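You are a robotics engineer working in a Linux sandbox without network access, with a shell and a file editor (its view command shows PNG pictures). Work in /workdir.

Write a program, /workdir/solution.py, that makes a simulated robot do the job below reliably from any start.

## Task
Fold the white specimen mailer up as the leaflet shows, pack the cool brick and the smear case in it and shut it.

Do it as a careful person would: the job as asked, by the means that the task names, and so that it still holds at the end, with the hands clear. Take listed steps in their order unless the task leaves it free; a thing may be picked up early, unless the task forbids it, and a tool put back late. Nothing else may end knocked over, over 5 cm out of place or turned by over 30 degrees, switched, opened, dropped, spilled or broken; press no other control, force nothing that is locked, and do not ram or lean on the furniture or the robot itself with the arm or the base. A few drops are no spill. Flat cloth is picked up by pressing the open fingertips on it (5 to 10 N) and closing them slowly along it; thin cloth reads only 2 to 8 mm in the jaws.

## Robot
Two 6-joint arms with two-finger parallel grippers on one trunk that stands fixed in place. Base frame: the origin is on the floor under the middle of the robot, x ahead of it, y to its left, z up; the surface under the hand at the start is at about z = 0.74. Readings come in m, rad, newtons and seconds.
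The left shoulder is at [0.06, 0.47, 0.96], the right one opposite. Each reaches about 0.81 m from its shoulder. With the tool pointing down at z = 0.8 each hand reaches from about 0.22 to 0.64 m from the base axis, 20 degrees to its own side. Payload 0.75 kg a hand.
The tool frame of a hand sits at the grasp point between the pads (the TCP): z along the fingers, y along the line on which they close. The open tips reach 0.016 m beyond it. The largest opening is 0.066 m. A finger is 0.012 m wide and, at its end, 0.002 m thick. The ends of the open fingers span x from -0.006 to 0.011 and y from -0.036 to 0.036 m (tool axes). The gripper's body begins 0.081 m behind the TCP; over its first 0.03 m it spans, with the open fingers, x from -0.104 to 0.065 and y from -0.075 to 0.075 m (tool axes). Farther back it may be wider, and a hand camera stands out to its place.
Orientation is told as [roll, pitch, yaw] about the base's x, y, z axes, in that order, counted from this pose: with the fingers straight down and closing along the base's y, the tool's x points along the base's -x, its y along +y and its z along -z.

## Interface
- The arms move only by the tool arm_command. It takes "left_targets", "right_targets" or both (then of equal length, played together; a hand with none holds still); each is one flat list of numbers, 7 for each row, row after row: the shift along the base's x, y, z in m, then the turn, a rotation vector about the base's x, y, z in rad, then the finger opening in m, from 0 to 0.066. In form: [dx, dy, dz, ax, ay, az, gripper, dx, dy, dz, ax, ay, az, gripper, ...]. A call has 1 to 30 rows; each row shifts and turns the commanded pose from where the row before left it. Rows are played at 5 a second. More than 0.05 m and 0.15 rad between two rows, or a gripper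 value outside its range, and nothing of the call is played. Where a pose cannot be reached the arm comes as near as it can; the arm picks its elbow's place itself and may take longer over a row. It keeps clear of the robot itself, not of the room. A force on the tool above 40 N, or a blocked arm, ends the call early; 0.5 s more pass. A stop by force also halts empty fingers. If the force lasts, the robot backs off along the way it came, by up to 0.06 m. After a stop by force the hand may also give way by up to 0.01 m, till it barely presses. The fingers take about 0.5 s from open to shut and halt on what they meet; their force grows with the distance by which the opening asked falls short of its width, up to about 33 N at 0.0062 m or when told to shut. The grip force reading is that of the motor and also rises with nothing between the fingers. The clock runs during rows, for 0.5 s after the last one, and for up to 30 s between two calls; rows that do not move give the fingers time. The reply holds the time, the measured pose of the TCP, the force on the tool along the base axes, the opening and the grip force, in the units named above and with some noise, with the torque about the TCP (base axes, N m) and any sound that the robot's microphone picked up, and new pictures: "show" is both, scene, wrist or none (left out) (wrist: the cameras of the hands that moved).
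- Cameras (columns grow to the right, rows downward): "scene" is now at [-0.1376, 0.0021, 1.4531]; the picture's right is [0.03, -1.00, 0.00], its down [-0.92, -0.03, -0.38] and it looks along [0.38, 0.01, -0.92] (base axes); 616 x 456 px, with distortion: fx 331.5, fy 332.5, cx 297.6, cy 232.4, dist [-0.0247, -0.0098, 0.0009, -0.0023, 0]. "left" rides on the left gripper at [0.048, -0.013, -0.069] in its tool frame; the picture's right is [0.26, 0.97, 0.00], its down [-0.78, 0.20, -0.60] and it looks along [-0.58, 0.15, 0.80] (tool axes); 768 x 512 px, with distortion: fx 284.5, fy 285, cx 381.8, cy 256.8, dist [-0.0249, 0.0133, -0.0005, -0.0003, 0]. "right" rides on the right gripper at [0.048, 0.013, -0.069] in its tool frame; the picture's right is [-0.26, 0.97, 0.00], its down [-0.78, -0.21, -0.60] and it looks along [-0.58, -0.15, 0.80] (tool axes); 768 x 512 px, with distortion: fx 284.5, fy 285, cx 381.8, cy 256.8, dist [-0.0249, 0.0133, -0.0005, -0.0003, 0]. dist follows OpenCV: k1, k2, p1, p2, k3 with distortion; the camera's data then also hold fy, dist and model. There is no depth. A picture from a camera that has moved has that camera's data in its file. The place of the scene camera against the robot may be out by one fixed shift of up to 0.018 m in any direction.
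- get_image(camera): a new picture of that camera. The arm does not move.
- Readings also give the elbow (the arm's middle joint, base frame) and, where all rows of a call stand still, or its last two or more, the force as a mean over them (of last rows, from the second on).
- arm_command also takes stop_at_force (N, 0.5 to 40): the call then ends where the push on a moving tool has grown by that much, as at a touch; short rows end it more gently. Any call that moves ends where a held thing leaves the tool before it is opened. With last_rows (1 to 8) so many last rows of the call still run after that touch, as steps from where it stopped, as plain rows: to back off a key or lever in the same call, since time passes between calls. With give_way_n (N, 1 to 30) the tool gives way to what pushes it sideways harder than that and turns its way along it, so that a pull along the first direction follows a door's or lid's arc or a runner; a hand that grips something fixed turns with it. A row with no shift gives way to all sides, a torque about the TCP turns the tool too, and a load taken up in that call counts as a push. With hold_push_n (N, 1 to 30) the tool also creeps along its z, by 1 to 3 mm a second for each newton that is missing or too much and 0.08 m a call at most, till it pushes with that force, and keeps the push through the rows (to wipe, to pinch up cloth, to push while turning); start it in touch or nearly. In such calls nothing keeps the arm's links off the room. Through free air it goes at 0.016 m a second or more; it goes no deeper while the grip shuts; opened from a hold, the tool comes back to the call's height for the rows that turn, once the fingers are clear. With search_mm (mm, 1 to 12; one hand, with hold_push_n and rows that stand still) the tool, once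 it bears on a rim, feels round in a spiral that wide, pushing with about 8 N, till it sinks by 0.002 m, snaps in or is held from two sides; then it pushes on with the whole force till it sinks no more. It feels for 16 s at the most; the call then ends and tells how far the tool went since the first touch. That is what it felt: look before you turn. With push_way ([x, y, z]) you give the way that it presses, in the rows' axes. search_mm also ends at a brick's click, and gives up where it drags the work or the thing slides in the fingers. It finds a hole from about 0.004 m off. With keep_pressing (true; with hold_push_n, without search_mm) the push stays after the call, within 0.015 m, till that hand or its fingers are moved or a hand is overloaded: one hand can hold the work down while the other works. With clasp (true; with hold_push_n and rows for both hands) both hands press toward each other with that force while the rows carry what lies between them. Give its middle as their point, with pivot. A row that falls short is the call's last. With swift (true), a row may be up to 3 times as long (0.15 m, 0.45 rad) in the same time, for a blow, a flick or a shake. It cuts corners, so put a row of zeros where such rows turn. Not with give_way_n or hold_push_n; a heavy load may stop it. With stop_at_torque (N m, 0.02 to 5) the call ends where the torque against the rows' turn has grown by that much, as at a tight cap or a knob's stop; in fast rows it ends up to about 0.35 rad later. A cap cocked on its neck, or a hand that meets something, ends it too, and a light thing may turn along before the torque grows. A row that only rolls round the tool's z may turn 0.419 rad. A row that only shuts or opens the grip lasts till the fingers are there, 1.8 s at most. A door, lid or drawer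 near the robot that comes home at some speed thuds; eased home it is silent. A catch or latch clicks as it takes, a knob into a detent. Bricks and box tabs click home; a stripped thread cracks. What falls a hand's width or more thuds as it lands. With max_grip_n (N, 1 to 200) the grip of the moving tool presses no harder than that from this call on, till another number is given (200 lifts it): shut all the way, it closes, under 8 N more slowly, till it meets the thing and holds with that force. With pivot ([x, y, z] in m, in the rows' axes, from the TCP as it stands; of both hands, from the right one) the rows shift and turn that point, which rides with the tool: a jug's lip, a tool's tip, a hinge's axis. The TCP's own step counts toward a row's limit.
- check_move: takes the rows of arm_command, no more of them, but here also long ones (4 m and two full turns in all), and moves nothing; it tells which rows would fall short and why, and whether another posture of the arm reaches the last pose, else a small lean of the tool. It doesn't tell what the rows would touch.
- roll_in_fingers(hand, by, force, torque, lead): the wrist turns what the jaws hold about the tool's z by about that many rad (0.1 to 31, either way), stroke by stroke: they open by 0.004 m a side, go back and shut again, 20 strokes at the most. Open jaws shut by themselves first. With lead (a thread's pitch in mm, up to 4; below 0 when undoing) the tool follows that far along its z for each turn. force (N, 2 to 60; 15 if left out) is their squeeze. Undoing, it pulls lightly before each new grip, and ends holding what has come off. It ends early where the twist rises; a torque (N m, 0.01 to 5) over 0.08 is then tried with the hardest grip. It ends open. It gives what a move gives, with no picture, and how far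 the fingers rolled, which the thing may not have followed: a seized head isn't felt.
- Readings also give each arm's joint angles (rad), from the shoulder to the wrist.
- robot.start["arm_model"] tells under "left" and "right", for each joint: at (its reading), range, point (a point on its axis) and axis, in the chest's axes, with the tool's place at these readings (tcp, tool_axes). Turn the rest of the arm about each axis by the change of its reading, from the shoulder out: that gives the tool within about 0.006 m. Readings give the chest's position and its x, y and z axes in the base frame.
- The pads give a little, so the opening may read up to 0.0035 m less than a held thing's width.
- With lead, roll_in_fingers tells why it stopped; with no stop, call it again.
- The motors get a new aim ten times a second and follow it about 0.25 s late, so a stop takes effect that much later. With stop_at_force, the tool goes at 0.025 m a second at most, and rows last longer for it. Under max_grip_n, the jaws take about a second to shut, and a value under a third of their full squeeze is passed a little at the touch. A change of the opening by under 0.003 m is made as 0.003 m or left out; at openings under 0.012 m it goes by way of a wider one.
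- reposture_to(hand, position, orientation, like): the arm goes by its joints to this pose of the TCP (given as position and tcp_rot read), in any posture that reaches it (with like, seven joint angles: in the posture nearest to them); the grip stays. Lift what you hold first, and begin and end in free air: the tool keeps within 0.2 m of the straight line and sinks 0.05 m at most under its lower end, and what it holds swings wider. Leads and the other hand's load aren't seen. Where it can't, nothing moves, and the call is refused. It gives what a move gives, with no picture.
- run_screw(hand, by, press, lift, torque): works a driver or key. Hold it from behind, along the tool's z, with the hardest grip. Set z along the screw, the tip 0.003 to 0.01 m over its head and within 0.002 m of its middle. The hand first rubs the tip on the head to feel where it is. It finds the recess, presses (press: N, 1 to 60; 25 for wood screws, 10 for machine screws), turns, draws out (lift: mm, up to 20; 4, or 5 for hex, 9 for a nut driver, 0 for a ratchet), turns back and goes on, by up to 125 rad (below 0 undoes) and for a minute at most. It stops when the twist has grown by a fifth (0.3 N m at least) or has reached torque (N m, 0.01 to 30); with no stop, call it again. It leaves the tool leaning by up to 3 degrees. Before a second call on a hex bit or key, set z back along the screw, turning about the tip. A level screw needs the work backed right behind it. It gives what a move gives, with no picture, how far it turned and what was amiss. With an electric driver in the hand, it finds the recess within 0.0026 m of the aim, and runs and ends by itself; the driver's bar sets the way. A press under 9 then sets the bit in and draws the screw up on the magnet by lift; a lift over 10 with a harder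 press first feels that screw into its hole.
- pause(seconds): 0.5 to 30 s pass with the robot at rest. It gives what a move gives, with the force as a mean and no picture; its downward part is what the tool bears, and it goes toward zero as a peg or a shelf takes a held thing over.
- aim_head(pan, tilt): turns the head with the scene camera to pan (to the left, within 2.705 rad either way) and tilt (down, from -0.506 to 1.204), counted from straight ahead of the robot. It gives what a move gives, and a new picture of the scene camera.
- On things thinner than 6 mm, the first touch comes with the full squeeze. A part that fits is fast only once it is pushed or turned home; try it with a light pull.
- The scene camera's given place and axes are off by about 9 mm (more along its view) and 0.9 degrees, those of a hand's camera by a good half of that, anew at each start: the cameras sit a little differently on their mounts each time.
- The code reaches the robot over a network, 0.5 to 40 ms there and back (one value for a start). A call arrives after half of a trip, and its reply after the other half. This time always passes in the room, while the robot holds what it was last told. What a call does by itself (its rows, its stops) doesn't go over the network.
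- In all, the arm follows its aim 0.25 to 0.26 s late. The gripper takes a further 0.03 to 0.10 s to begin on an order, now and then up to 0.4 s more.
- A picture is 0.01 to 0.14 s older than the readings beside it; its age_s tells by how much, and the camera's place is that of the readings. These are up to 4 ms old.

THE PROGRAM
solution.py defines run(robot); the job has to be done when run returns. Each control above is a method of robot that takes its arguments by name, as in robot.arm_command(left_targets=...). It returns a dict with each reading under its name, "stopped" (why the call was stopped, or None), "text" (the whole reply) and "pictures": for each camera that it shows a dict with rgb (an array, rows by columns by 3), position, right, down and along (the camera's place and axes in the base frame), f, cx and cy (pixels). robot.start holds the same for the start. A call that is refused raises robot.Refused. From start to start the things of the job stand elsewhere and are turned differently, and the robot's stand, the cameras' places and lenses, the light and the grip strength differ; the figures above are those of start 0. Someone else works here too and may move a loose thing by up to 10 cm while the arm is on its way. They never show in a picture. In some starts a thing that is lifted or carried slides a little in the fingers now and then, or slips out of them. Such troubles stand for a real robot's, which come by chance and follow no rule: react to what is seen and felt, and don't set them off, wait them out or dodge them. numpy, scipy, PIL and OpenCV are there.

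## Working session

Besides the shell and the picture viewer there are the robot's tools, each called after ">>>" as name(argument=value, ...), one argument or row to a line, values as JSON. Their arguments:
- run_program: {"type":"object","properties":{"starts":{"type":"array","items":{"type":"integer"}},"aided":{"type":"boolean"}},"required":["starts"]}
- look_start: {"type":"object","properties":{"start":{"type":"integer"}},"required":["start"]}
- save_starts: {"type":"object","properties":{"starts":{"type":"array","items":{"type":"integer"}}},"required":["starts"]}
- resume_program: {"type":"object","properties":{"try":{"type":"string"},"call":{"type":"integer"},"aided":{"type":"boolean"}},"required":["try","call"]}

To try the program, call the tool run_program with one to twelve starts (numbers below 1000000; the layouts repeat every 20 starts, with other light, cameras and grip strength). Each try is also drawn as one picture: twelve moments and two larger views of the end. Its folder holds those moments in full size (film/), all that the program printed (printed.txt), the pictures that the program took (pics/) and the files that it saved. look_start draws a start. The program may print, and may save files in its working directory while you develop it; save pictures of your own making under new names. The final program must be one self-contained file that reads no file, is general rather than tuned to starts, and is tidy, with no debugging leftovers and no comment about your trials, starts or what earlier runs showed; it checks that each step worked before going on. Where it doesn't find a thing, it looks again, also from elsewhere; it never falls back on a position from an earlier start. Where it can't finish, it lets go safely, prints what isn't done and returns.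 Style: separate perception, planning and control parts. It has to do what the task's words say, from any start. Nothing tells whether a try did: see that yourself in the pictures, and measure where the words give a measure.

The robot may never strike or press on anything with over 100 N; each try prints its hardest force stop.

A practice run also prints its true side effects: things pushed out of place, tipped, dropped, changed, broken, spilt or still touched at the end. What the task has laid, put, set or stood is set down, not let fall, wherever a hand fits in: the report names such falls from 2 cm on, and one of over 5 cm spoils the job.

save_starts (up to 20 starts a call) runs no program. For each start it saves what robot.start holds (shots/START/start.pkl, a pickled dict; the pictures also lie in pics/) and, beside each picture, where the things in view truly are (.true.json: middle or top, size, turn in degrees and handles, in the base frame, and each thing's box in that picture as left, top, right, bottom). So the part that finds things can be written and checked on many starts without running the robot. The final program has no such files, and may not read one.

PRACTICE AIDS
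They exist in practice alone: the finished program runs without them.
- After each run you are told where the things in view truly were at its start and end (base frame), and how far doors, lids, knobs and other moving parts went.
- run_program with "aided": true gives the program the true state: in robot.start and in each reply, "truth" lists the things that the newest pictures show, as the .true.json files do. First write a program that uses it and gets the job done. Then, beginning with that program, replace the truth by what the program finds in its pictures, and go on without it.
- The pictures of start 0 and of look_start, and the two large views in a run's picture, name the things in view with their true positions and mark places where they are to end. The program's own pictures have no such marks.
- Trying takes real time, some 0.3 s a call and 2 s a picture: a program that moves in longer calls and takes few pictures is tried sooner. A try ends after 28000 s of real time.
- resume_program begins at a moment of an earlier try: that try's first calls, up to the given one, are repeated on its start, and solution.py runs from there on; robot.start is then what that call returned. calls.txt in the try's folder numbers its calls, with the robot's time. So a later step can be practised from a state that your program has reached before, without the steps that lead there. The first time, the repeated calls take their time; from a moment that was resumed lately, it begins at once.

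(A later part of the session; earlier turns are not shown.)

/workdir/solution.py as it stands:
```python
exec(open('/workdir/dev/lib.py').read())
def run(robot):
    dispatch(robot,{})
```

```bash
cd /workdir && cp -r src snaps/s080 && export OMP_NUM_THREADS=1; (python3 dev/dry.py 2>&1 | grep -E "hand|platform|leaflet|table|margin|pitch|reach |dry|Error|line|UNF|DONE" | cut -c1-200 | tail -20); cat src/c_control.py; cat dev/build.py; cat dev/edge.sh
```

```text
  ! hold:204 land:181 left platform 5
  ! land:184 press:178 left platform 4
  ! crease_front:167 lift_off:228 left platform 4
  ! <lambda>:79 shut_lid:557 left platform -2
DONE
dry ok 388 calls 8.5 s


# ======================================================================================
# Control
# ======================================================================================

MOVING_JOINTS = [0, 1, 3, 4, 5, 6]
MOST_ROWS = 30


class Arm:
    """One soft arm: where it is, what it was last told, and how far its joints trail their command."""

    SAG = np.array([0, 2.6, 2.0, 0, 3.0, 0]) * 1e-3            # rad for each N m of weight
    DRAG = np.array([2.5, 3.2, 4.0, 2.6, 3.6, 3.2]) * 1e-3     # rad, against the joint's motion
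    STIFFNESS = np.array([60.0, 260, 210, 30, 60, 10])         # N m for each rad
    GIVE = 0.2                                                 # share of the strain that the joints really move
    DRAG_BY_LOAD = np.array([0, 1.4, 1.05, 0, 0, 0]) * 1e-3

    def __init__(self, hand, reply):
        self.hand = hand
        self.read(reply)
        self.aim = self.reading
        self.grip = OPEN
        self.sense = np.zeros(6)
        self.restart()

    def read(self, reply):
        def value(name):
            return np.array(reply[f"{self.hand}_{name}"], float)

        self.reading = Pose(value("position"), Rotation.from_euler("xyz", value("tcp_rot")).as_matrix() @ FINGERS_DOWN)
        coarse = value("joint angles")[MOVING_JOINTS]
        off = forward(self.hand, coarse)
        error = np.r_[(self.reading.p - off.p) / 0.1e-3, vec_rot(self.reading.R @ off.R.T) / 0.5e-3]
        slopes = jacobian(self.hand, coarse) / np.array([0.1e-3] * 3 + [0.5e-3] * 3)[:, None]
        self.joints = coarse + np.linalg.solve(slopes.T @ slopes + np.eye(6) / 1.5e-3 ** 2, slopes.T @ error)
        self.width, self.force = float(value("width")), value("contact_force")

    def lead(self, q, sense):
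        """How far the command must be ahead of joint angles q that are moving in that sense."""
        load = weight_torques(self.hand, q)
        return -self.SAG * load + (self.DRAG + self.DRAG_BY_LOAD * np.abs(load)) * sense

    def softness(self):
        """How far the fingertips sink for each newton of a downward push that nothing bears."""
        return (jacobian(self.hand, self.joints, TIP)[2] ** 2 / self.STIFFNESS).sum()

    def commands(self, joint_path, pushes):
        """The aims that make the joints follow the path while the fingertips push with the given forces."""
        aims = []
        self.travel = np.zeros(6)
        self.holding &= np.allclose(joint_path[-1], self.goal, atol=1e-4)
        for q, push in zip(joint_path, pushes):
            strain = jacobian(self.hand, q, TIP)[:3].T @ push / self.STIFFNESS
            moved = q + self.GIVE * strain - self.turning_point
            going = (np.abs(moved) > 1.2e-3) | (moved * self.sense > 0)
            sense = np.where(going, np.sign(moved), self.sense)
            self.travel = np.where(sense == self.sense, self.travel, 0) + np.abs(moved) * going
            self.turning_point, self.sense = self.turning_point + moved * going, sense
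            aims.append(forward(self.hand, q + self.lead(q, self.sense) + strain))
            self.goal, self.push = q, np.array(push, float)
        return aims

    def restart(self):
        """Plans the next move from where the arm is, not from where it was sent."""
        self.goal, self.turning_point, self.push, self.holding = self.joints, self.joints, np.zeros(3), False

    def halt(self):
        """After a stop the command is the pose then measured, under which the arm has since sagged."""
        load = weight_torques(self.hand, self.joints)
        sagged = np.maximum(self.SAG * np.abs(load) - 0.5 * (self.DRAG + self.DRAG_BY_LOAD * np.abs(load)), 0)
        self.aim = forward(self.hand, self.joints - np.sign(load) * sagged)

    def learn(self):
        """After a move through free air, corrects the record of the command by where the arm came to rest."""
        told = inverse(self.hand, self.aim, self.joints)
        implied = self.joints + self.lead(self.joints, self.sense)
        if told is None or abs(self.joints[4]) < 0.15:
            self.aim = self.aim.toward(forward(self.hand, implied), 0.5)
        else:
            missed = implied - told
            trust = np.where((self.travel > 6e-3) | (np.abs(missed) > 0.012), 0.85, 0.4)
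            self.aim = forward(self.hand, told + trust * missed)
        self.restart()


class Rig:
    """The robot's two arms and its cameras, in true coordinates."""

    def __init__(self, robot):
        self.robot = robot
        self.reply = robot.start
        self.calibration = Calibration()
        self.arms = {hand: Arm(hand, robot.start) for hand in HANDS}
        self.sounds = []

    def take(self, reply):
        self.reply = reply
        for heard in re.findall(r"heard: (.*)", reply["text"]):
            self.sounds += heard.split(", ")
        for arm in self.arms.values():
            arm.read(reply)

    def joints(self, hand):
        return self.calibration.true_joints(hand, self.arms[hand].joints)

    def tool(self, hand):
        return forward(hand, self.joints(hand))

    def goal(self, hand):
        return forward(hand, self.calibration.true_joints(hand, self.arms[hand].goal))

    def look(self, camera):
        picture = self.robot.get_image(camera=camera)["pictures"][camera]
        arm = self.arms.get(camera)
        view = View(camera, picture, arm.joints, arm.reading) if arm else View(camera, picture)
        view.pose = view.expected = self.calibration.camera_pose(view)
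        view.hands = {hand: (self.tool(hand), self.arms[hand].width) for hand in HANDS}
        return view

    def solve_path(self, hand, poses):
        path, q = [], self.joints(hand)
        for pose in poses:
            q = inverse(hand, pose, q)
            if q is None or joint_margin(self.calibration.read_joints(hand, q)) < 0.02:
                raise Setback(f"the {hand} hand cannot reach {np.round(pose.p, 3)}")
            path.append(q)
        return path

    def play(self, joint_paths, grips=None, free=True, pushes=None, **options):
        """Plays paths of true joint angles, one entry a row; `grips` holds an opening or one for each row."""
        count = max(len(path) for path in joint_paths.values())
        rows = {}
        for hand, path in joint_paths.items():
            arm = self.arms[hand]
            path = [self.calibration.read_joints(hand, q) for q in path]
            grip = np.atleast_1d((grips or {}).get(hand, arm.grip))
            aims = arm.commands(path, np.broadcast_to((pushes or {}).get(hand, np.zeros(3)), (len(path), 3)))
            rows[hand] = [(aims[min(k, len(aims) - 1)], grip[min(k, len(grip) - 1)]) for k in range(count)]
        self.run_rows(rows, options)
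        if free:
            for hand in joint_paths:
                self.arms[hand].learn()

    def run_rows(self, rows, options):
        """Sends rows of (aim, opening), going on after stops that mean no harm."""
        stops = 0
        while len(next(iter(rows.values()))):
            rows = self.within_limits(rows)
            count = len(next(iter(rows.values())))
            resting = {hand: [(arm.aim, arm.grip)] * count for hand, arm in self.arms.items() if hand not in rows}
            before = {hand: arm.reading for hand, arm in self.arms.items()}
            played = MOST_ROWS
            trouble = self.send({hand: part[:played] for hand, part in rows.items()}, options)
            if trouble:
                stop = re.search(r"row (\d+) \((left|right) hand\)", trouble)
                stops += 1 if "held thing left" in trouble else 4
                if stop is None or stops > 12 or not self.harmless(trouble, stop.group(2), before):
                    for arm in self.arms.values():
                        arm.restart()
                    raise Setback(trouble.split(";")[0])
                played, rows = int(stop.group(1)) - 1, {**rows, **resting}
            rows = {hand: part[played:] for hand, part in rows.items()}

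    def harmless(self, trouble, hand, before):
        """Whether a stop came of card slipping between the jaws, or of a jolt to a hand that only holds the work down."""
        arm = self.arms[hand]
        jolt = "force on the tool" in trouble and arm.holding and arm.reading.near(before[hand], 4 * MM, 0.03)
        return jolt or "held thing left" in trouble

    def within_limits(self, rows):
        """Splits rows that are too long for the robot."""
        split = {hand: [] for hand in rows}
        before = {hand: self.arms[hand].aim for hand in rows}
        for step in zip(*rows.values()):
            step = dict(zip(rows, step))
            parts = max(int(np.max(np.divide(before[hand].gap(aim), (0.048, 0.145)))) + 1
                        for hand, (aim, _) in step.items())
            for hand, (aim, grip) in step.items():
                split[hand] += [(before[hand].toward(aim, (k + 1) / parts), grip) for k in range(parts)]
                before[hand] = aim
        return split

    def send(self, rows, options):
        """Sends one call's rows, and gives the reason if they were not played as asked."""
        targets, last = {}, {}
        for hand, part in rows.items():
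            flat, before = [], self.arms[hand].aim
            for aim, grip in part:
                flat += [*(aim.p - before.p), *vec_rot(aim.R @ before.R.T), np.clip(grip, 0, OPEN)]
                before = aim
            targets[f"{hand}_targets"], last[hand] = [float(x) for x in flat], (before, float(flat[-1]))
        try:
            self.take(self.robot.arm_command(show="none", **targets, **options))
        except self.robot.Refused as refusal:
            return f"a move was refused: {refusal}"
        for hand in rows:
            self.arms[hand].aim, self.arms[hand].grip = last[hand]
        short = [hand for hand in rows if f"{hand} hand out of reach" in self.reply["text"]]
        for hand in HANDS if self.reply["stopped"] else short:
            self.arms[hand].halt()
        return self.reply["stopped"] or (f"the {short[0]} hand fell short" if short else None)

    def follow(self, paths, grips=None, step=4 * MM, free=False, pushes=None, **options):
        """Leads the hands in straight lines through their lists of poses, in step with each other.

        `grips` and `pushes` hold one value for a hand, or one for each of its poses.
        """
        count = max(len(path) for path in paths.values())

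        def padded(values):
            return list(values) + [values[-1]] * (count - len(values))

        knots = {hand: [(self.goal(hand), self.arms[hand].grip, self.arms[hand].push)] + list(zip(
            padded(path), padded(np.atleast_1d((grips or {}).get(hand, self.arms[hand].grip))),
            padded(np.reshape((pushes or {}).get(hand, np.zeros(3)), (-1, 3))))) for hand, path in paths.items()}
        dense = {hand: [] for hand in paths}
        for k in range(count):
            parts = max(int(np.max(np.divide(own[k][0].gap(own[k + 1][0]), (step, min(0.13, 9 * step))))) + 1
                        for own in knots.values())
            for hand, own in knots.items():
                (pose, grip, push), (next_pose, next_grip, next_push) = own[k:k + 2]
                dense[hand] += [(pose.toward(next_pose, s), grip + s * (next_grip - grip), push + s * (next_push - push))
                                for s in np.arange(1, parts + 1) / parts]
        self.play({hand: self.solve_path(hand, [row[0] for row in rows]) for hand, rows in dense.items()},
                  {hand: [row[1] for row in rows] for hand, rows in dense.items()}, free,
                  {hand: [row[2] for row in rows] for hand, rows in dense.items()}, **options)

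    def swing(self, hand, joint_path, opening):
        """Swings a hand through free air along a path of joint angles, easing into its end."""
        tail = [joint_path[-2] + share * (joint_path[-1] - joint_path[-2]) for share in (0.7, 1.0)]
        self.play({hand: joint_path[1:-1] + tail}, {hand: opening})

    def grip(self, openings, rows=3, **options):
        self.run_rows({hand: [(self.arms[hand].aim, width)] * rows for hand, width in openings.items()}, options)
"""python3 dev/build.py [out]: joins src into one self-contained file"""
import glob,re,sys
text=''.join(open(f).read() for f in sorted(glob.glob('/workdir/src/[a-g]_*.py')))
text=text.replace('    def note(self, *args):\n        pass\n\n','')
text=re.sub(r'^ *self\.note\(.*\)\n','',text,flags=re.M)
text=re.sub(r'\n{4,}','\n\n\n',text)
assert 'note(' not in text
compile(text,'solution.py','exec')
open(sys.argv[1] if len(sys.argv)>1 else '/workdir/solution.py','w').write(text)
print(len(text.split('\n')),'lines; longest',max(map(len,text.split('\n'))))
#!/bin/bash
# dry runs with the mailer at the rim of what bring_to lets pass
cd /workdir; seq 0 15 | OMP_NUM_THREADS=1 xargs -P2 -I{} sh -c 'SEED={} python3 dev/dry.py > /tmp/edge{}.txt 2>&1'
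for i in $(seq 0 15); do grep -E "body|lump|cam|wrist|hand|platform|leaflet|table|margin|pitch|reach |Error|line|UNF" /tmp/edge$i.txt | sed "s/^/$i /"; done
```

```bash
cd /workdir && python3 dev/build.py && cp solution.py snaps/solution_095.py && python3 -m pyflakes solution.py 2>&1 | head; sed -n 1,40p solution.py; grep -n -i -E "open\(|pickle|truth|trial|start [0-9]|debug" solution.py
```

```text
2397 lines; longest 130
python3.13: No module named pyflakes
"""Folds the specimen mailer, packs the cool brick and the smear case, and shuts the lid."""
import re
from contextlib import suppress
from functools import cached_property, lru_cache
from itertools import product

import cv2
import numpy as np
from scipy.optimize import least_squares
from scipy.spatial import ConvexHull
from scipy.spatial.transform import Rotation

# ======================================================================================
# Geometry: frames, the arms, the hands and the mailer
# ======================================================================================

MM = 0.001
HANDS = ("left", "right")
SIDE = {"left": 1, "right": -1}
OTHER = {"left": "right", "right": "left"}
TABLE_Z = 0.74
PLATFORM_FRONT, PLATFORM_TOP = 0.201, 0.848                            # the robot's own deck, with a margin
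LEAFLET_FOOT, LEAFLET_LEAN, LEAFLET_TOP = 0.60, np.radians(29), 1.02   # the hands stay on this side of the leaflet
OPEN = 0.066
TIP = np.array([3.5 * MM, 0, 16.5 * MM])
TIP_EDGES, TIP_THICKNESS = (-2 * MM, 9 * MM), 1.5 * MM


class Setback(Exception):
    """An attempt went wrong in a way that another attempt may mend."""


class Unfinished(Exception):
    """A step of the job could not be done."""


def mm(*values):
    return np.array(values, float) * MM
```

>>> run_program(
  starts=[300,302,303,304,305,306,309,311,314,317,318,319],
)

```text
start 300: the program ran to its end; ended at 1507 s after 641 calls; force stops 0; side effects: none; picture: runs/095_start300/film.png
truly, at the start (base frame, m): white specimen mailer middle [0.3, -0.054, 0.741], turned -112.0 degrees; cool brick middle [0.323, 0.256, 0.748], turned 3.0 degrees; white specimen mailer inside top [0.304, -0.055, 0.743], turned -112.0 degrees; smear case middle [0.269, -0.364, 0.748], turned 124.0 degrees; white specimen mailer right back ear middle [0.334, -0.196, 0.741], turned to 0.0 degrees (shut 90.0, open 0.0); white specimen mailer right lid wing middle [0.419, -0.217, 0.741], turned to 0.0 degrees (shut 90.0, open 0.0); white specimen mailer right outer wall middle [0.253, -0.172, 0.741], turned to -0.0 degrees (shut 90.0, open 0.0); white specimen mailer right wall top middle [0.241, -0.202, 0.741], turned to 0.0 degrees (shut 90.0, open 0.0); white specimen mailer back wall middle [0.38, -0.085, 0.741], turned to -0.0 degrees (shut 90.0, open 0.0); white specimen mailer right inner wall middle [0.229, -0.232, 0.741], turned to 0.0 degrees (shut 90.0, open 0.0); white specimen mailer lid middle [0.458, -0.116, 0.741], turned to -0.0 degrees (shut 90.0, open 0.0); white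 specimen mailer tuck flap middle [0.532, -0.146, 0.741], turned to -0.0 degrees (shut 90.0, open 0.0); white specimen mailer left front ear middle [0.266, 0.089, 0.741], turned to -0.0 degrees (shut 90.0, open 0.0); white specimen mailer left outer wall middle [0.347, 0.065, 0.741], turned to -0.0 degrees (shut 90.0, open 0.0); white specimen mailer left wall top middle [0.359, 0.095, 0.741], turned to 0.0 degrees (shut 90.0, open 0.0); white specimen mailer front wall middle [0.221, -0.022, 0.741], turned to 0.0 degrees (shut 90.0, open 0.0)
truly, at the end (base frame, m): white specimen mailer middle [0.391, -0.007, 0.741], turned -90.0 degrees; white specimen mailer left wall top middle [0.391, 0.088, 0.799], turned to 92.2 degrees (shut 90.0, open 0.0); white specimen mailer right wall top middle [0.391, -0.102, 0.8], turned to 89.3 degrees (shut 90.0, open 0.0); white specimen mailer left front ear middle [0.359, 0.088, 0.769], turned to 89.5 degrees (shut 90.0, open 0.0); white specimen mailer left outer wall middle [0.391, 0.092, 0.771], turned to 89.5 degrees (shut 90.0, open 0.0); white specimen mailer right outer wall middle [0.391, -0.105, 0.771], turned to 89.5 degrees (shut 90.0, open 0.0); white specimen mailer left inner wall middle [0.391, 0.085, 0.771], turned to 87.1 degrees (shut 90.0, open 0.0); white specimen mailer right inner wall middle [0.391, -0.098, 0.771], turned to 90.0 degrees (shut 90.0, open 0.0); white specimen mailer left lid wing middle [0.392, 0.079, 0.776], turned to 93.5 degrees (shut 90.0, open 0.0); white specimen mailer right lid wing middle [0.392, -0.093, 0.776], turned to 92.7 degrees (shut 90.0, open 0.0)
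truly, parts that move: white specimen mailer right back ear turns from 90 (shut) to 0 (open) degrees: 0 at the start, -51.5 to 151.5 on the way, 89.5 at the end; white specimen mailer right lid wing turns from 90 (shut) to 0 (open) degrees: 0 at the start, -4.7 to 158.1 on the way, 92.7 at the end; white specimen mailer right outer wall turns from 90 (shut) to 0 (open) degrees: -0 at the start, -0 to 90.5 on the way, 89.5 at the end; white specimen mailer right wall top turns from 90 (shut) to 0 (open) degrees: 0 at the start, 0 to 99 on the way, 89.3 at the end; white specimen mailer back wall turns from 90 (shut) to 0 (open) degrees: -0 at the start, -0 to 91.3 on the way, 91 at the end; white specimen mailer right inner wall turns from 90 (shut) to 0 (open) degrees: 0 at the start, -1 to 110.5 on the way, 90 at the end; white specimen mailer lid turns from 90 (shut) to 0 (open) degrees: -0 at the start, -54.6 to 91.4 on the way, 91.4 at the end; white specimen mailer tuck flap turns from 90 (shut) to 0 (open) degrees: -0 at the start, -0.3 to 116.6 on the way, 88.1 at the end
Setback while trying to pack the cool brick: the cool brick is not in the jaws
Setback while trying to pack the smear case: the smear case is not in the jaws
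The mailer is folded, packed and shut.

start 302: the program ran to its end; ended at 831 s after 349 calls; force stops 0; side effects: none; picture: runs/095_start302/film.png
truly, at the start (base frame, m): white specimen mailer middle [0.336, -0.038, 0.741], turned -115.0 degrees; cool brick middle [0.499, 0.292, 0.748], turned -20.0 degrees; white specimen mailer inside top [0.339, -0.04, 0.743], turned -115.0 degrees; smear case middle [0.372, -0.388, 0.748], turned -65.0 degrees; white specimen mailer left front ear middle [0.31, 0.106, 0.741], turned to -0.0 degrees (shut 90.0, open 0.0); white specimen mailer left outer wall middle [0.389, 0.077, 0.741], turned to -0.0 degrees (shut 90.0, open 0.0); white specimen mailer left wall top middle [0.403, 0.106, 0.741], turned to 0.0 degrees (shut 90.0, open 0.0); white specimen mailer right lid wing middle [0.444, -0.209, 0.741], turned to 0.0 degrees (shut 90.0, open 0.0); white specimen mailer left inner wall middle [0.417, 0.135, 0.741], turned to 0.0 degrees (shut 90.0, open 0.0); white specimen mailer right back ear middle [0.361, -0.183, 0.741], turned to 0.0 degrees (shut 90.0, open 0.0); white specimen mailer front wall middle [0.258, -0.002, 0.741], turned to 0.0 degrees (shut 90.0, open 0.0); white specimen mailer left back ear middle [0.462, 0.035, 0.741], turned to 0.0 degrees (shut 90.0, open 0.0); white specimen mailer lid middle [0.489, -0.11, 0.741], turned to -0.0 degrees (shut 90.0, open 0.0); white specimen mailer tuck flap middle [0.562, -0.144, 0.741], turned to -0.0 degrees (shut 90.0, open 0.0); white specimen mailer back wall middle [0.413, -0.075, 0.741], turned to -0.0 degrees (shut 90.0, open 0.0); white specimen mailer right inner wall middle [0.255, -0.212, 0.741], turned to 0.0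 degrees (shut 90.0, open 0.0)
truly, at the end (base frame, m): white specimen mailer middle [0.405, -0.001, 0.741], turned -92.0 degrees; cool brick middle [0.366, 0.438, 0.748], turned -89.0 degrees; white specimen mailer inside top [0.409, -0.001, 0.743], turned -92.0 degrees; smear case middle [0.372, -0.388, 0.748], turned -65.0 degrees; white specimen mailer right inner wall middle [0.399, -0.192, 0.743], turned to -0.1 degrees (shut 90.0, open 0.0); white specimen mailer left inner wall middle [0.411, 0.191, 0.741], turned to 0.3 degrees (shut 90.0, open 0.0); white specimen mailer right wall top middle [0.4, -0.161, 0.742], turned to 0.1 degrees (shut 90.0, open 0.0); white specimen mailer left wall top middle [0.41, 0.159, 0.742], turned to -0.4 degrees (shut 90.0, open 0.0); white specimen mailer right lid wing middle [0.483, -0.112, 0.849], turned to -1.4 degrees (shut 90.0, open 0.0); white specimen mailer left front ear middle [0.33, 0.121, 0.757], turned to 0.3 degrees (shut 90.0, open 0.0); white specimen mailer right front ear middle [0.322, -0.118, 0.757], turned to -0.0 degrees (shut 90.0, open 0.0); white specimen mailer left lid wing middle [0.489, 0.105, 0.849], turned to -0.1 degrees (shut 90.0, open 0.0); white specimen mailer right outer wall middle [0.401, -0.128, 0.742], turned to 0.7 degrees (shut 90.0, open 0.0); white specimen mailer left outer wall middle [0.409, 0.127, 0.742], turned to 0.0 degrees (shut 90.0, open 0.0); white specimen mailer right back ear middle [0.473, -0.117, 0.77], turned to -40.1 degrees (shut 90.0, open 0.0); white specimen mailer left back ear middle [0.481, 0.111, 0.77], turned to -40.1 degrees (shut 90.0, open 0.0)
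truly, parts that move: white specimen mailer left front ear turns from 90 (shut) to 0 (open) degrees: -0 at the start, -0 to 0.4 on the way, 0.3 at the end; white specimen mailer left outer wall turns from 90 (shut) to 0 (open) degrees: -0 at the start, -5.4 to 2.1 on the way, 0 at the end; white specimen mailer left wall top turns from 90 (shut) to 0 (open) degrees: 0 at the start, -0.5 to 2 on the way, -0.4 at the end; white specimen mailer right lid wing turns from 90 (shut) to 0 (open) degrees: 0 at the start, -5.1 to 8.5 on the way, -1.4 at the end; white specimen mailer left inner wall turns from 90 (shut) to 0 (open) degrees: 0 at the start, 0 to 2.7 on the way, 0.3 at the end; white specimen mailer right back ear turns from 90 (shut) to 0 (open) degrees: 0 at the start, -70.6 to 0 on the way, -40.1 at the end; white specimen mailer front wall turns from 90 (shut) to 0 (open) degrees: 0 at the start, 0 to 63.1 on the way, 33.8 at the end; white specimen mailer left back ear turns from 90 (shut) to 0 (open) degrees: 0 at the start, -70.6 to 0 on the way, -40.1 at the end
Setback while trying to set the cool brick aside: the cool brick is not in the jaws
Not done: could not fold the back wall up, nor what comes after it.

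start 303: the program ran to its end; ended at 1463 s after 611 calls; force stops 0; side effects: none; picture: runs/095_start303/film.png
truly, at the start (base frame, m): white specimen mailer middle [0.325, -0.107, 0.741], turned -94.0 degrees; cool brick middle [0.267, 0.185, 0.748], turned -101.0 degrees; white specimen mailer inside top [0.329, -0.108, 0.743], turned -94.0 degrees; smear case middle [0.312, -0.568, 0.748], turned 140.0 degrees; white specimen mailer left front ear middle [0.248, 0.017, 0.741], turned to -0.0 degrees (shut 90.0, open 0.0); white specimen mailer left outer wall middle [0.333, 0.02, 0.741], turned to -0.0 degrees (shut 90.0, open 0.0); white specimen mailer right inner wall middle [0.313, -0.299, 0.741], turned to 0.0 degrees (shut 90.0, open 0.0); white specimen mailer left wall top middle [0.335, 0.052, 0.741], turned to 0.0 degrees (shut 90.0, open 0.0); white specimen mailer left inner wall middle [0.337, 0.084, 0.741], turned to 0.0 degrees (shut 90.0, open 0.0); white specimen mailer right wall top middle [0.315, -0.267, 0.741], turned to 0.0 degrees (shut 90.0, open 0.0); white specimen mailer front wall middle [0.24, -0.102, 0.741], turned to 0.0 degrees (shut 90.0, open 0.0); white specimen mailer right back ear middle [0.402, -0.232, 0.741], turned to 0.0 degrees (shut 90.0, open 0.0); white specimen mailer left back ear middle [0.416, 0.007, 0.741], turned to 0.0 degrees (shut 90.0, open 0.0); white specimen mailer right outer wall middle [0.317, -0.235, 0.741], turned to -0.0 degrees (shut 90.0, open 0.0); white specimen mailer right lid wing middle [0.489, -0.226, 0.741], turned to 0.0 degrees (shut 90.0, open 0.0); white specimen mailer back wall middle [0.411, -0.113, 0.741], turned to -0.0 degrees (shut 90.0, open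 0.0)
truly, at the end (base frame, m): white specimen mailer middle [0.393, -0.004, 0.741], turned -90.0 degrees; white specimen mailer left wall top middle [0.393, 0.091, 0.799], turned to 91.9 degrees (shut 90.0, open 0.0); white specimen mailer right wall top middle [0.394, -0.1, 0.799], turned to 91.8 degrees (shut 90.0, open 0.0); white specimen mailer left front ear middle [0.361, 0.091, 0.77], turned to 89.5 degrees (shut 90.0, open 0.0); white specimen mailer left outer wall middle [0.393, 0.094, 0.771], turned to 89.5 degrees (shut 90.0, open 0.0); white specimen mailer right outer wall middle [0.394, -0.103, 0.771], turned to 89.5 degrees (shut 90.0, open 0.0); white specimen mailer left inner wall middle [0.393, 0.087, 0.771], turned to 87.4 degrees (shut 90.0, open 0.0); white specimen mailer left lid wing middle [0.393, 0.081, 0.776], turned to 94.4 degrees (shut 90.0, open 0.0); white specimen mailer right inner wall middle [0.394, -0.096, 0.771], turned to 87.5 degrees (shut 90.0, open 0.0); white specimen mailer right lid wing middle [0.394, -0.09, 0.776], turned to 92.5 degrees (shut 90.0, open 0.0)
truly, parts that move: white specimen mailer left front ear turns from 90 (shut) to 0 (open) degrees: -0 at the start, -26.8 to 152 on the way, 89.5 at the end; white specimen mailer left outer wall turns from 90 (shut) to 0 (open) degrees: -0 at the start, -4 to 90.5 on the way, 89.5 at the end; white specimen mailer right inner wall turns from 90 (shut) to 0 (open) degrees: 0 at the start, 0 to 110.3 on the way, 87.5 at the end; white specimen mailer left wall top turns from 90 (shut) to 0 (open) degrees: 0 at the start, -0.4 to 99.2 on the way, 91.9 at the end; white specimen mailer left inner wall turns from 90 (shut) to 0 (open) degrees: 0 at the start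, 0 to 108 on the way, 87.4 at the end; white specimen mailer right wall top turns from 90 (shut) to 0 (open) degrees: 0 at the start, 0 to 99.9 on the way, 91.8 at the end; white specimen mailer front wall turns from 90 (shut) to 0 (open) degrees: 0 at the start, 0 to 147.8 on the way, 89.1 at the end; white specimen mailer right back ear turns from 90 (shut) to 0 (open) degrees: 0 at the start, -51.7 to 149 on the way, 89.5 at the end
The mailer is folded, packed and shut.

start 304: the program ran to its end; ended at 1610 s after 652 calls; force stops 0; side effects: none; picture: runs/095_start304/film.png
truly, at the start (base frame, m): white specimen mailer middle [0.327, 0.024, 0.741], turned -105.0 degrees; cool brick middle [0.434, 0.419, 0.748], turned -84.0 degrees; white specimen mailer inside top [0.33, 0.023, 0.743], turned -105.0 degrees; smear case middle [0.369, -0.388, 0.748], turned 101.0 degrees; white specimen mailer left wall top middle [0.369, 0.178, 0.741], turned to 0.0 degrees (shut 90.0, open 0.0); white specimen mailer left inner wall middle [0.378, 0.209, 0.741], turned to 0.0 degrees (shut 90.0, open 0.0); white specimen mailer left outer wall middle [0.361, 0.147, 0.741], turned to -0.0 degrees (shut 90.0, open 0.0); white specimen mailer left back ear middle [0.44, 0.117, 0.741], turned to 0.0 degrees (shut 90.0, open 0.0); white specimen mailer left front ear middle [0.277, 0.162, 0.741], turned to -0.0 degrees (shut 90.0, open 0.0); white specimen mailer left lid wing middle [0.52, 0.083, 0.741], turned to 0.0 degrees (shut 90.0, open 0.0); white specimen mailer back wall middle [0.409, 0.001, 0.741], turned to -0.0 degrees (shut 90.0, open 0.0); white specimen mailer front wall middle [0.244, 0.047, 0.741], turned to 0.0 degrees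 (shut 90.0, open 0.0); white specimen mailer right wall top middle [0.284, -0.13, 0.741], turned to 0.0 degrees (shut 90.0, open 0.0); white specimen mailer right outer wall middle [0.293, -0.099, 0.741], turned to -0.0 degrees (shut 90.0, open 0.0); white specimen mailer right inner wall middle [0.275, -0.16, 0.741], turned to 0.0 degrees (shut 90.0, open 0.0); white specimen mailer right front ear middle [0.213, -0.069, 0.741], turned to -0.0 degrees (shut 90.0, open 0.0)
truly, at the end (base frame, m): white specimen mailer middle [0.393, -0.006, 0.741], turned -91.0 degrees; white specimen mailer right wall top middle [0.391, -0.101, 0.799], turned to 91.5 degrees (shut 90.0, open 0.0); white specimen mailer left wall top middle [0.396, 0.089, 0.799], turned to 91.5 degrees (shut 90.0, open 0.0); white specimen mailer right outer wall middle [0.391, -0.104, 0.771], turned to 89.5 degrees (shut 90.0, open 0.0); white specimen mailer left front ear middle [0.364, 0.09, 0.77], turned to 89.5 degrees (shut 90.0, open 0.0); white specimen mailer right inner wall middle [0.391, -0.097, 0.771], turned to 87.8 degrees (shut 90.0, open 0.0); white specimen mailer left outer wall middle [0.396, 0.093, 0.771], turned to 89.5 degrees (shut 90.0, open 0.0); white specimen mailer right lid wing middle [0.391, -0.091, 0.776], turned to 94.2 degrees (shut 90.0, open 0.0); white specimen mailer left inner wall middle [0.395, 0.086, 0.771], turned to 87.8 degrees (shut 90.0, open 0.0); white specimen mailer left lid wing middle [0.396, 0.08, 0.776], turned to 92.9 degrees (shut 90.0, open 0.0)
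truly, parts that move: white specimen mailer left wall top turns from 90 (shut) to 0 (open) degrees: 0 at the start, -0.4 to 100.3 on the way, 91.5 at the end; white specimen mailer left inner wall turns from 90 (shut) to 0 (open) degrees: 0 at the start, 0 to 106.7 on the way, 87.8 at the end; white specimen mailer left outer wall turns from 90 (shut) to 0 (open) degrees: -0 at the start, -3.9 to 90.5 on the way, 89.5 at the end; white specimen mailer left back ear turns from 90 (shut) to 0 (open) degrees: 0 at the start, -56.9 to 153.8 on the way, 89.5 at the end; white specimen mailer left front ear turns from 90 (shut) to 0 (open) degrees: -0 at the start, -27.7 to 151.8 on the way, 89.5 at the end; white specimen mailer left lid wing turns from 90 (shut) to 0 (open) degrees: 0 at the start, 0 to 157.2 on the way, 92.9 at the end; white specimen mailer back wall turns from 90 (shut) to 0 (open) degrees: -0 at the start, -0 to 91.3 on the way, 91.2 at the end; white specimen mailer front wall turns from 90 (shut) to 0 (open) degrees: 0 at the start, 0 to 148.4 on the way, 89.2 at the end
The mailer is folded, packed and shut.

start 305: the program ran to its end; ended at 1474 s after 604 calls; force stops 1, the hardest at 40 N; side effects: none; picture: runs/095_start305/film.png
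truly, at the start (base frame, m): white specimen mailer middle [0.326, -0.029, 0.741], turned -74.0 degrees; cool brick middle [0.347, 0.247, 0.748], turned -126.0 degrees; white specimen mailer inside top [0.33, -0.028, 0.743], turned -74.0 degrees; smear case middle [0.437, -0.31, 0.748], turned 123.0 degrees; white specimen mailer left wall top middle [0.281, 0.124, 0.741], turned to 0.0 degrees (shut 90.0, open 0.0); white specimen mailer left inner wall middle [0.272, 0.155, 0.741], turned to 0.0 degrees (shut 90.0, open 0.0); white specimen mailer left outer wall middle [0.29, 0.093, 0.741], turned to -0.0 degrees (shut 90.0, open 0.0); white specimen mailer left back ear middle [0.373, 0.109, 0.741], turned to 0.0 degrees (shut 90.0, open 0.0); white specimen mailer right inner wall middle [0.379, -0.213, 0.741], turned to 0.0 degrees (shut 90.0, open 0.0); white specimen mailer left lid wing middle [0.459, 0.122, 0.741], turned to 0.0 degrees (shut 90.0, open 0.0); white specimen mailer right wall top middle [0.37, -0.183, 0.741], turned to 0.0 degrees (shut 90.0, open 0.0); white specimen mailer left front ear middle [0.211, 0.062, 0.741], turned to -0.0 degrees (shut 90.0, open 0.0); white specimen mailer right outer wall middle [0.361, -0.152, 0.741], turned to -0.0 degrees (shut 90.0, open 0.0); white specimen mailer right front ear middle [0.278, -0.168, 0.741], turned to -0.0 degrees (shut 90.0, open 0.0); white specimen mailer back wall middle [0.408, -0.005, 0.741], turned to -0.0 degrees (shut 90.0, open 0.0); white specimen mailer right back ear middle [0.44, -0.121, 0.741], turned to 0.0 degrees (shut 90.0, open 0.0)
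truly, at the end (base frame, m): white specimen mailer middle [0.398, -0.001, 0.741], turned -91.0 degrees; white specimen mailer left wall top middle [0.4, 0.094, 0.799], turned to 92.9 degrees (shut 90.0, open 0.0); white specimen mailer right wall top middle [0.396, -0.096, 0.799], turned to 92.1 degrees (shut 90.0, open 0.0); white specimen mailer left front ear middle [0.368, 0.095, 0.77], turned to 89.5 degrees (shut 90.0, open 0.0); white specimen mailer left outer wall middle [0.4, 0.098, 0.771], turned to 89.5 degrees (shut 90.0, open 0.0); white specimen mailer right outer wall middle [0.396, -0.099, 0.771], turned to 89.5 degrees (shut 90.0, open 0.0); white specimen mailer left inner wall middle [0.4, 0.09, 0.771], turned to 86.4 degrees (shut 90.0, open 0.0); white specimen mailer right inner wall middle [0.396, -0.092, 0.771], turned to 87.1 degrees (shut 90.0, open 0.0); white specimen mailer left lid wing middle [0.4, 0.085, 0.776], turned to 93.2 degrees (shut 90.0, open 0.0); white specimen mailer right lid wing middle [0.396, -0.087, 0.776], turned to 92.7 degrees (shut 90.0, open 0.0)
truly, parts that move: white specimen mailer left wall top turns from 90 (shut) to 0 (open) degrees: 0 at the start, -0.3 to 99.7 on the way, 92.9 at the end; white specimen mailer left inner wall turns from 90 (shut) to 0 (open) degrees: 0 at the start, 0 to 108.6 on the way, 86.4 at the end; white specimen mailer left outer wall turns from 90 (shut) to 0 (open) degrees: -0 at the start, -3.5 to 90.5 on the way, 89.5 at the end; white specimen mailer left back ear turns from 90 (shut) to 0 (open) degrees: 0 at the start, -53.8 to 151.2 on the way, 89.5 at the end; white specimen mailer right inner wall turns from 90 (shut) to 0 (open) degrees: 0 at the start, 0 to 110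 on the way, 87.1 at the end; white specimen mailer left lid wing turns from 90 (shut) to 0 (open) degrees: 0 at the start, -0.1 to 158.6 on the way, 93.2 at the end; white specimen mailer right wall top turns from 90 (shut) to 0 (open) degrees: 0 at the start, 0 to 98.1 on the way, 92.1 at the end; white specimen mailer left front ear turns from 90 (shut) to 0 (open) degrees: -0 at the start, -26.3 to 152 on the way, 89.5 at the end
The mailer is folded, packed and shut.

start 306: the program ran to its end; ended at 1464 s after 603 calls; force stops 0; side effects: none; picture: runs/095_start306/film.png
truly, at the start (base frame, m): white specimen mailer middle [0.35, 0.063, 0.741], turned -106.0 degrees; cool brick middle [0.367, 0.44, 0.748], turned -18.0 degrees; white specimen mailer inside top [0.354, 0.062, 0.743], turned -106.0 degrees; smear case middle [0.342, -0.222, 0.748], turned 19.0 degrees; white specimen mailer left wall top middle [0.394, 0.217, 0.741], turned to 0.0 degrees (shut 90.0, open 0.0); white specimen mailer left front ear middle [0.302, 0.201, 0.741], turned to -0.0 degrees (shut 90.0, open 0.0); white specimen mailer left outer wall middle [0.385, 0.186, 0.741], turned to -0.0 degrees (shut 90.0, open 0.0); white specimen mailer left inner wall middle [0.403, 0.247, 0.741], turned to 0.0 degrees (shut 90.0, open 0.0); white specimen mailer left back ear middle [0.464, 0.155, 0.741], turned to 0.0 degrees (shut 90.0, open 0.0); white specimen mailer front wall middle [0.268, 0.086, 0.741], turned to 0.0 degrees (shut 90.0, open 0.0); white specimen mailer right outer wall middle [0.315, -0.06, 0.741], turned to -0.0 degrees (shut 90.0, open 0.0); white specimen mailer back wall middle [0.433, 0.04, 0.741], turned to -0.0 degrees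 (shut 90.0, open 0.0); white specimen mailer right front ear middle [0.237, -0.029, 0.741], turned to -0.0 degrees (shut 90.0, open 0.0); white specimen mailer right wall top middle [0.307, -0.091, 0.741], turned to 0.0 degrees (shut 90.0, open 0.0); white specimen mailer right inner wall middle [0.298, -0.121, 0.741], turned to 0.0 degrees (shut 90.0, open 0.0); white specimen mailer left lid wing middle [0.544, 0.121, 0.741], turned to 0.0 degrees (shut 90.0, open 0.0)
truly, at the end (base frame, m): white specimen mailer middle [0.389, 0.001, 0.741], turned -90.0 degrees; white specimen mailer right wall top middle [0.388, -0.094, 0.799], turned to 92.1 degrees (shut 90.0, open 0.0); white specimen mailer left wall top middle [0.389, 0.096, 0.799], turned to 91.4 degrees (shut 90.0, open 0.0); white specimen mailer right outer wall middle [0.388, -0.097, 0.771], turned to 89.5 degrees (shut 90.0, open 0.0); white specimen mailer left front ear middle [0.357, 0.096, 0.77], turned to 89.5 degrees (shut 90.0, open 0.0); white specimen mailer left outer wall middle [0.389, 0.1, 0.771], turned to 89.5 degrees (shut 90.0, open 0.0); white specimen mailer right inner wall middle [0.388, -0.09, 0.771], turned to 87.2 degrees (shut 90.0, open 0.0); white specimen mailer right lid wing middle [0.389, -0.086, 0.776], turned to 90.7 degrees (shut 90.0, open 0.0); white specimen mailer left inner wall middle [0.389, 0.093, 0.771], turned to 87.9 degrees (shut 90.0, open 0.0); white specimen mailer left lid wing middle [0.389, 0.089, 0.776], turned to 88.9 degrees (shut 90.0, open 0.0)
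truly, parts that move: white specimen mailer left wall top turns from 90 (shut) to 0 (open) degrees: 0 at the start, -0.4 to 100.4 on the way, 91.4 at the end; white specimen mailer left front ear turns from 90 (shut) to 0 (open) degrees: -0 at the start, -27.9 to 152.7 on the way, 89.5 at the end; white specimen mailer left outer wall turns from 90 (shut) to 0 (open) degrees: -0 at the start, -3.4 to 90.5 on the way, 89.5 at the end; white specimen mailer left inner wall turns from 90 (shut) to 0 (open) degrees: 0 at the start, 0 to 107.1 on the way, 87.9 at the end; white specimen mailer left back ear turns from 90 (shut) to 0 (open) degrees: 0 at the start, -48.8 to 152.5 on the way, 89.5 at the end; white specimen mailer front wall turns from 90 (shut) to 0 (open) degrees: 0 at the start, 0 to 148.6 on the way, 89.1 at the end; white specimen mailer right outer wall turns from 90 (shut) to 0 (open) degrees: -0 at the start, -0 to 90.7 on the way, 89.5 at the end; white specimen mailer back wall turns from 90 (shut) to 0 (open) degrees: -0 at the start, -0 to 91.3 on the way, 91.3 at the end
The mailer is folded, packed and shut.

start 309: the program ran to its end; ended at 1512 s after 623 calls; force stops 0; side effects: none; picture: runs/095_start309/film.png
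truly, at the start (base frame, m): white specimen mailer middle [0.309, 0.097, 0.741], turned -86.0 degrees; cool brick middle [0.395, 0.396, 0.748], turned 88.0 degrees; white specimen mailer inside top [0.313, 0.097, 0.743], turned -86.0 degrees; smear case middle [0.449, -0.25, 0.748], turned -138.0 degrees; white specimen mailer left inner wall middle [0.296, 0.288, 0.741], turned to 0.0 degrees (shut 90.0, open 0.0); white specimen mailer left back ear middle [0.385, 0.222, 0.741], turned to 0.0 degrees (shut 90.0, open 0.0); white specimen mailer left wall top middle [0.298, 0.257, 0.741], turned to 0.0 degrees (shut 90.0, open 0.0); white specimen mailer left lid wing middle [0.472, 0.217, 0.741], turned to 0.0 degrees (shut 90.0, open 0.0); white specimen mailer left outer wall middle [0.301, 0.224, 0.741], turned to -0.0 degrees (shut 90.0, open 0.0); white specimen mailer left front ear middle [0.217, 0.211, 0.741], turned to -0.0 degrees (shut 90.0, open 0.0); white specimen mailer right wall top middle [0.32, -0.062, 0.741], turned to 0.0 degrees (shut 90.0, open 0.0); white specimen mailer right outer wall middle [0.318, -0.03, 0.741], turned to -0.0 degrees (shut 90.0, open 0.0); white specimen mailer right inner wall middle [0.323, -0.094, 0.741], turned to 0.0 degrees (shut 90.0, open 0.0); white specimen mailer right front ear middle [0.234, -0.028, 0.741], turned to -0.0 degrees (shut 90.0, open 0.0); white specimen mailer back wall middle [0.395, 0.103, 0.741], turned to -0.0 degrees (shut 90.0, open 0.0); white specimen mailer lid middle [0.478, 0.109, 0.741], turned to -0.0 degrees (shut 90.0, open 0.0)
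truly, at the end (base frame, m): white specimen mailer left wall top middle [0.398, 0.099, 0.799], turned to 92.9 degrees (shut 90.0, open 0.0); white specimen mailer right wall top middle [0.397, -0.092, 0.8], turned to 90.1 degrees (shut 90.0, open 0.0); white specimen mailer left front ear middle [0.366, 0.099, 0.77], turned to 89.5 degrees (shut 90.0, open 0.0); white specimen mailer left outer wall middle [0.398, 0.102, 0.771], turned to 89.5 degrees (shut 90.0, open 0.0); white specimen mailer left inner wall middle [0.398, 0.095, 0.771], turned to 86.4 degrees (shut 90.0, open 0.0); white specimen mailer left lid wing middle [0.398, 0.09, 0.776], turned to 92.3 degrees (shut 90.0, open 0.0); white specimen mailer right outer wall middle [0.397, -0.095, 0.771], turned to 89.5 degrees (shut 90.0, open 0.0); white specimen mailer right inner wall middle [0.397, -0.088, 0.771], turned to 89.2 degrees (shut 90.0, open 0.0); white specimen mailer right lid wing middle [0.397, -0.082, 0.776], turned to 93.0 degrees (shut 90.0, open 0.0)
truly, parts that move: white specimen mailer left inner wall turns from 90 (shut) to 0 (open) degrees: 0 at the start, 0 to 101.8 on the way, 86.4 at the end; white specimen mailer left back ear turns from 90 (shut) to 0 (open) degrees: 0 at the start, -69.6 to 155.5 on the way, 89.5 at the end; white specimen mailer left wall top turns from 90 (shut) to 0 (open) degrees: 0 at the start, -0.4 to 100.4 on the way, 92.9 at the end; white specimen mailer left lid wing turns from 90 (shut) to 0 (open) degrees: 0 at the start, -0.1 to 156.5 on the way, 92.3 at the end; white specimen mailer left outer wall turns from 90 (shut) to 0 (open) degrees: -0 at the start, -3.5 to 90.5 on the way, 89.5 at the end; white specimen mailer left front ear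 turns from 90 (shut) to 0 (open) degrees: -0 at the start, -28.1 to 152.3 on the way, 89.5 at the end; white specimen mailer right wall top turns from 90 (shut) to 0 (open) degrees: 0 at the start, 0 to 98 on the way, 90.1 at the end; white specimen mailer right outer wall turns from 90 (shut) to 0 (open) degrees: -0 at the start, -0 to 90.9 on the way, 89.5 at the end
The mailer is folded, packed and shut.

start 311: the program ran to its end; ended at 1554 s after 648 calls; force stops 0; side effects: none; picture: runs/095_start311/film.png
truly, at the start (base frame, m): white specimen mailer middle [0.356, -0.022, 0.741], turned -120.0 degrees; cool brick middle [0.508, 0.377, 0.748], turned -9.0 degrees; white specimen mailer inside top [0.36, -0.024, 0.743], turned -120.0 degrees; smear case middle [0.465, -0.331, 0.748], turned -63.0 degrees; white specimen mailer left front ear middle [0.344, 0.124, 0.741], turned to -0.0 degrees (shut 90.0, open 0.0); white specimen mailer left outer wall middle [0.42, 0.088, 0.741], turned to -0.0 degrees (shut 90.0, open 0.0); white specimen mailer left wall top middle [0.436, 0.116, 0.741], turned to 0.0 degrees (shut 90.0, open 0.0); white specimen mailer front wall middle [0.282, 0.021, 0.741], turned to 0.0 degrees (shut 90.0, open 0.0); white specimen mailer left inner wall middle [0.452, 0.143, 0.741], turned to 0.0 degrees (shut 90.0, open 0.0); white specimen mailer right outer wall middle [0.292, -0.132, 0.741], turned to -0.0 degrees (shut 90.0, open 0.0); white specimen mailer right wall top middle [0.276, -0.16, 0.741], turned to 0.0 degrees (shut 90.0, open 0.0); white specimen mailer right front ear middle [0.223, -0.084, 0.741], turned to -0.0 degrees (shut 90.0, open 0.0); white specimen mailer right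 inner wall middle [0.26, -0.188, 0.741], turned to 0.0 degrees (shut 90.0, open 0.0); white specimen mailer right back ear middle [0.369, -0.168, 0.741], turned to 0.0 degrees (shut 90.0, open 0.0); white specimen mailer left back ear middle [0.489, 0.039, 0.741], turned to 0.0 degrees (shut 90.0, open 0.0); white specimen mailer back wall middle [0.43, -0.065, 0.741], turned to -0.0 degrees (shut 90.0, open 0.0)
truly, at the end (base frame, m): white specimen mailer middle [0.386, 0.004, 0.741], turned -89.0 degrees; white specimen mailer left wall top middle [0.384, 0.099, 0.799], turned to 92.2 degrees (shut 90.0, open 0.0); white specimen mailer right wall top middle [0.387, -0.091, 0.8], turned to 90.1 degrees (shut 90.0, open 0.0); white specimen mailer left front ear middle [0.352, 0.099, 0.77], turned to 89.5 degrees (shut 90.0, open 0.0); white specimen mailer left outer wall middle [0.384, 0.103, 0.771], turned to 89.5 degrees (shut 90.0, open 0.0); white specimen mailer right outer wall middle [0.387, -0.094, 0.771], turned to 89.5 degrees (shut 90.0, open 0.0); white specimen mailer left inner wall middle [0.384, 0.095, 0.771], turned to 87.1 degrees (shut 90.0, open 0.0); white specimen mailer left lid wing middle [0.385, 0.09, 0.776], turned to 93.4 degrees (shut 90.0, open 0.0); white specimen mailer right inner wall middle [0.387, -0.087, 0.771], turned to 89.2 degrees (shut 90.0, open 0.0); white specimen mailer right lid wing middle [0.387, -0.082, 0.776], turned to 92.3 degrees (shut 90.0, open 0.0)
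truly, parts that move: white specimen mailer left front ear turns from 90 (shut) to 0 (open) degrees: -0 at the start, -34.9 to 153.7 on the way, 89.5 at the end; white specimen mailer left outer wall turns from 90 (shut) to 0 (open) degrees: -0 at the start, -3.1 to 90.5 on the way, 89.5 at the end; white specimen mailer left wall top turns from 90 (shut) to 0 (open) degrees: 0 at the start, -0.4 to 98.6 on the way, 92.2 at the end; white specimen mailer front wall turns from 90 (shut) to 0 (open) degrees: 0 at the start, 0 to 150.2 on the way, 89.2 at the end; white specimen mailer left inner wall turns from 90 (shut) to 0 (open) degrees: 0 at the start, 0 to 106.3 on the way, 87.1 at the end; white specimen mailer right outer wall turns from 90 (shut) to 0 (open) degrees: -0 at the start, -0 to 90.5 on the way, 89.5 at the end; white specimen mailer right wall top turns from 90 (shut) to 0 (open) degrees: 0 at the start, 0 to 97.9 on the way, 90.1 at the end; white specimen mailer right front ear turns from 90 (shut) to 0 (open) degrees: -0 at the start, -34.9 to 152.7 on the way, 89.5 at the end
The mailer is folded, packed and shut.

start 314: the program ran to its end; ended at 2318 s after 850 calls; force stops 0; side effects: none; picture: runs/095_start314/film.png
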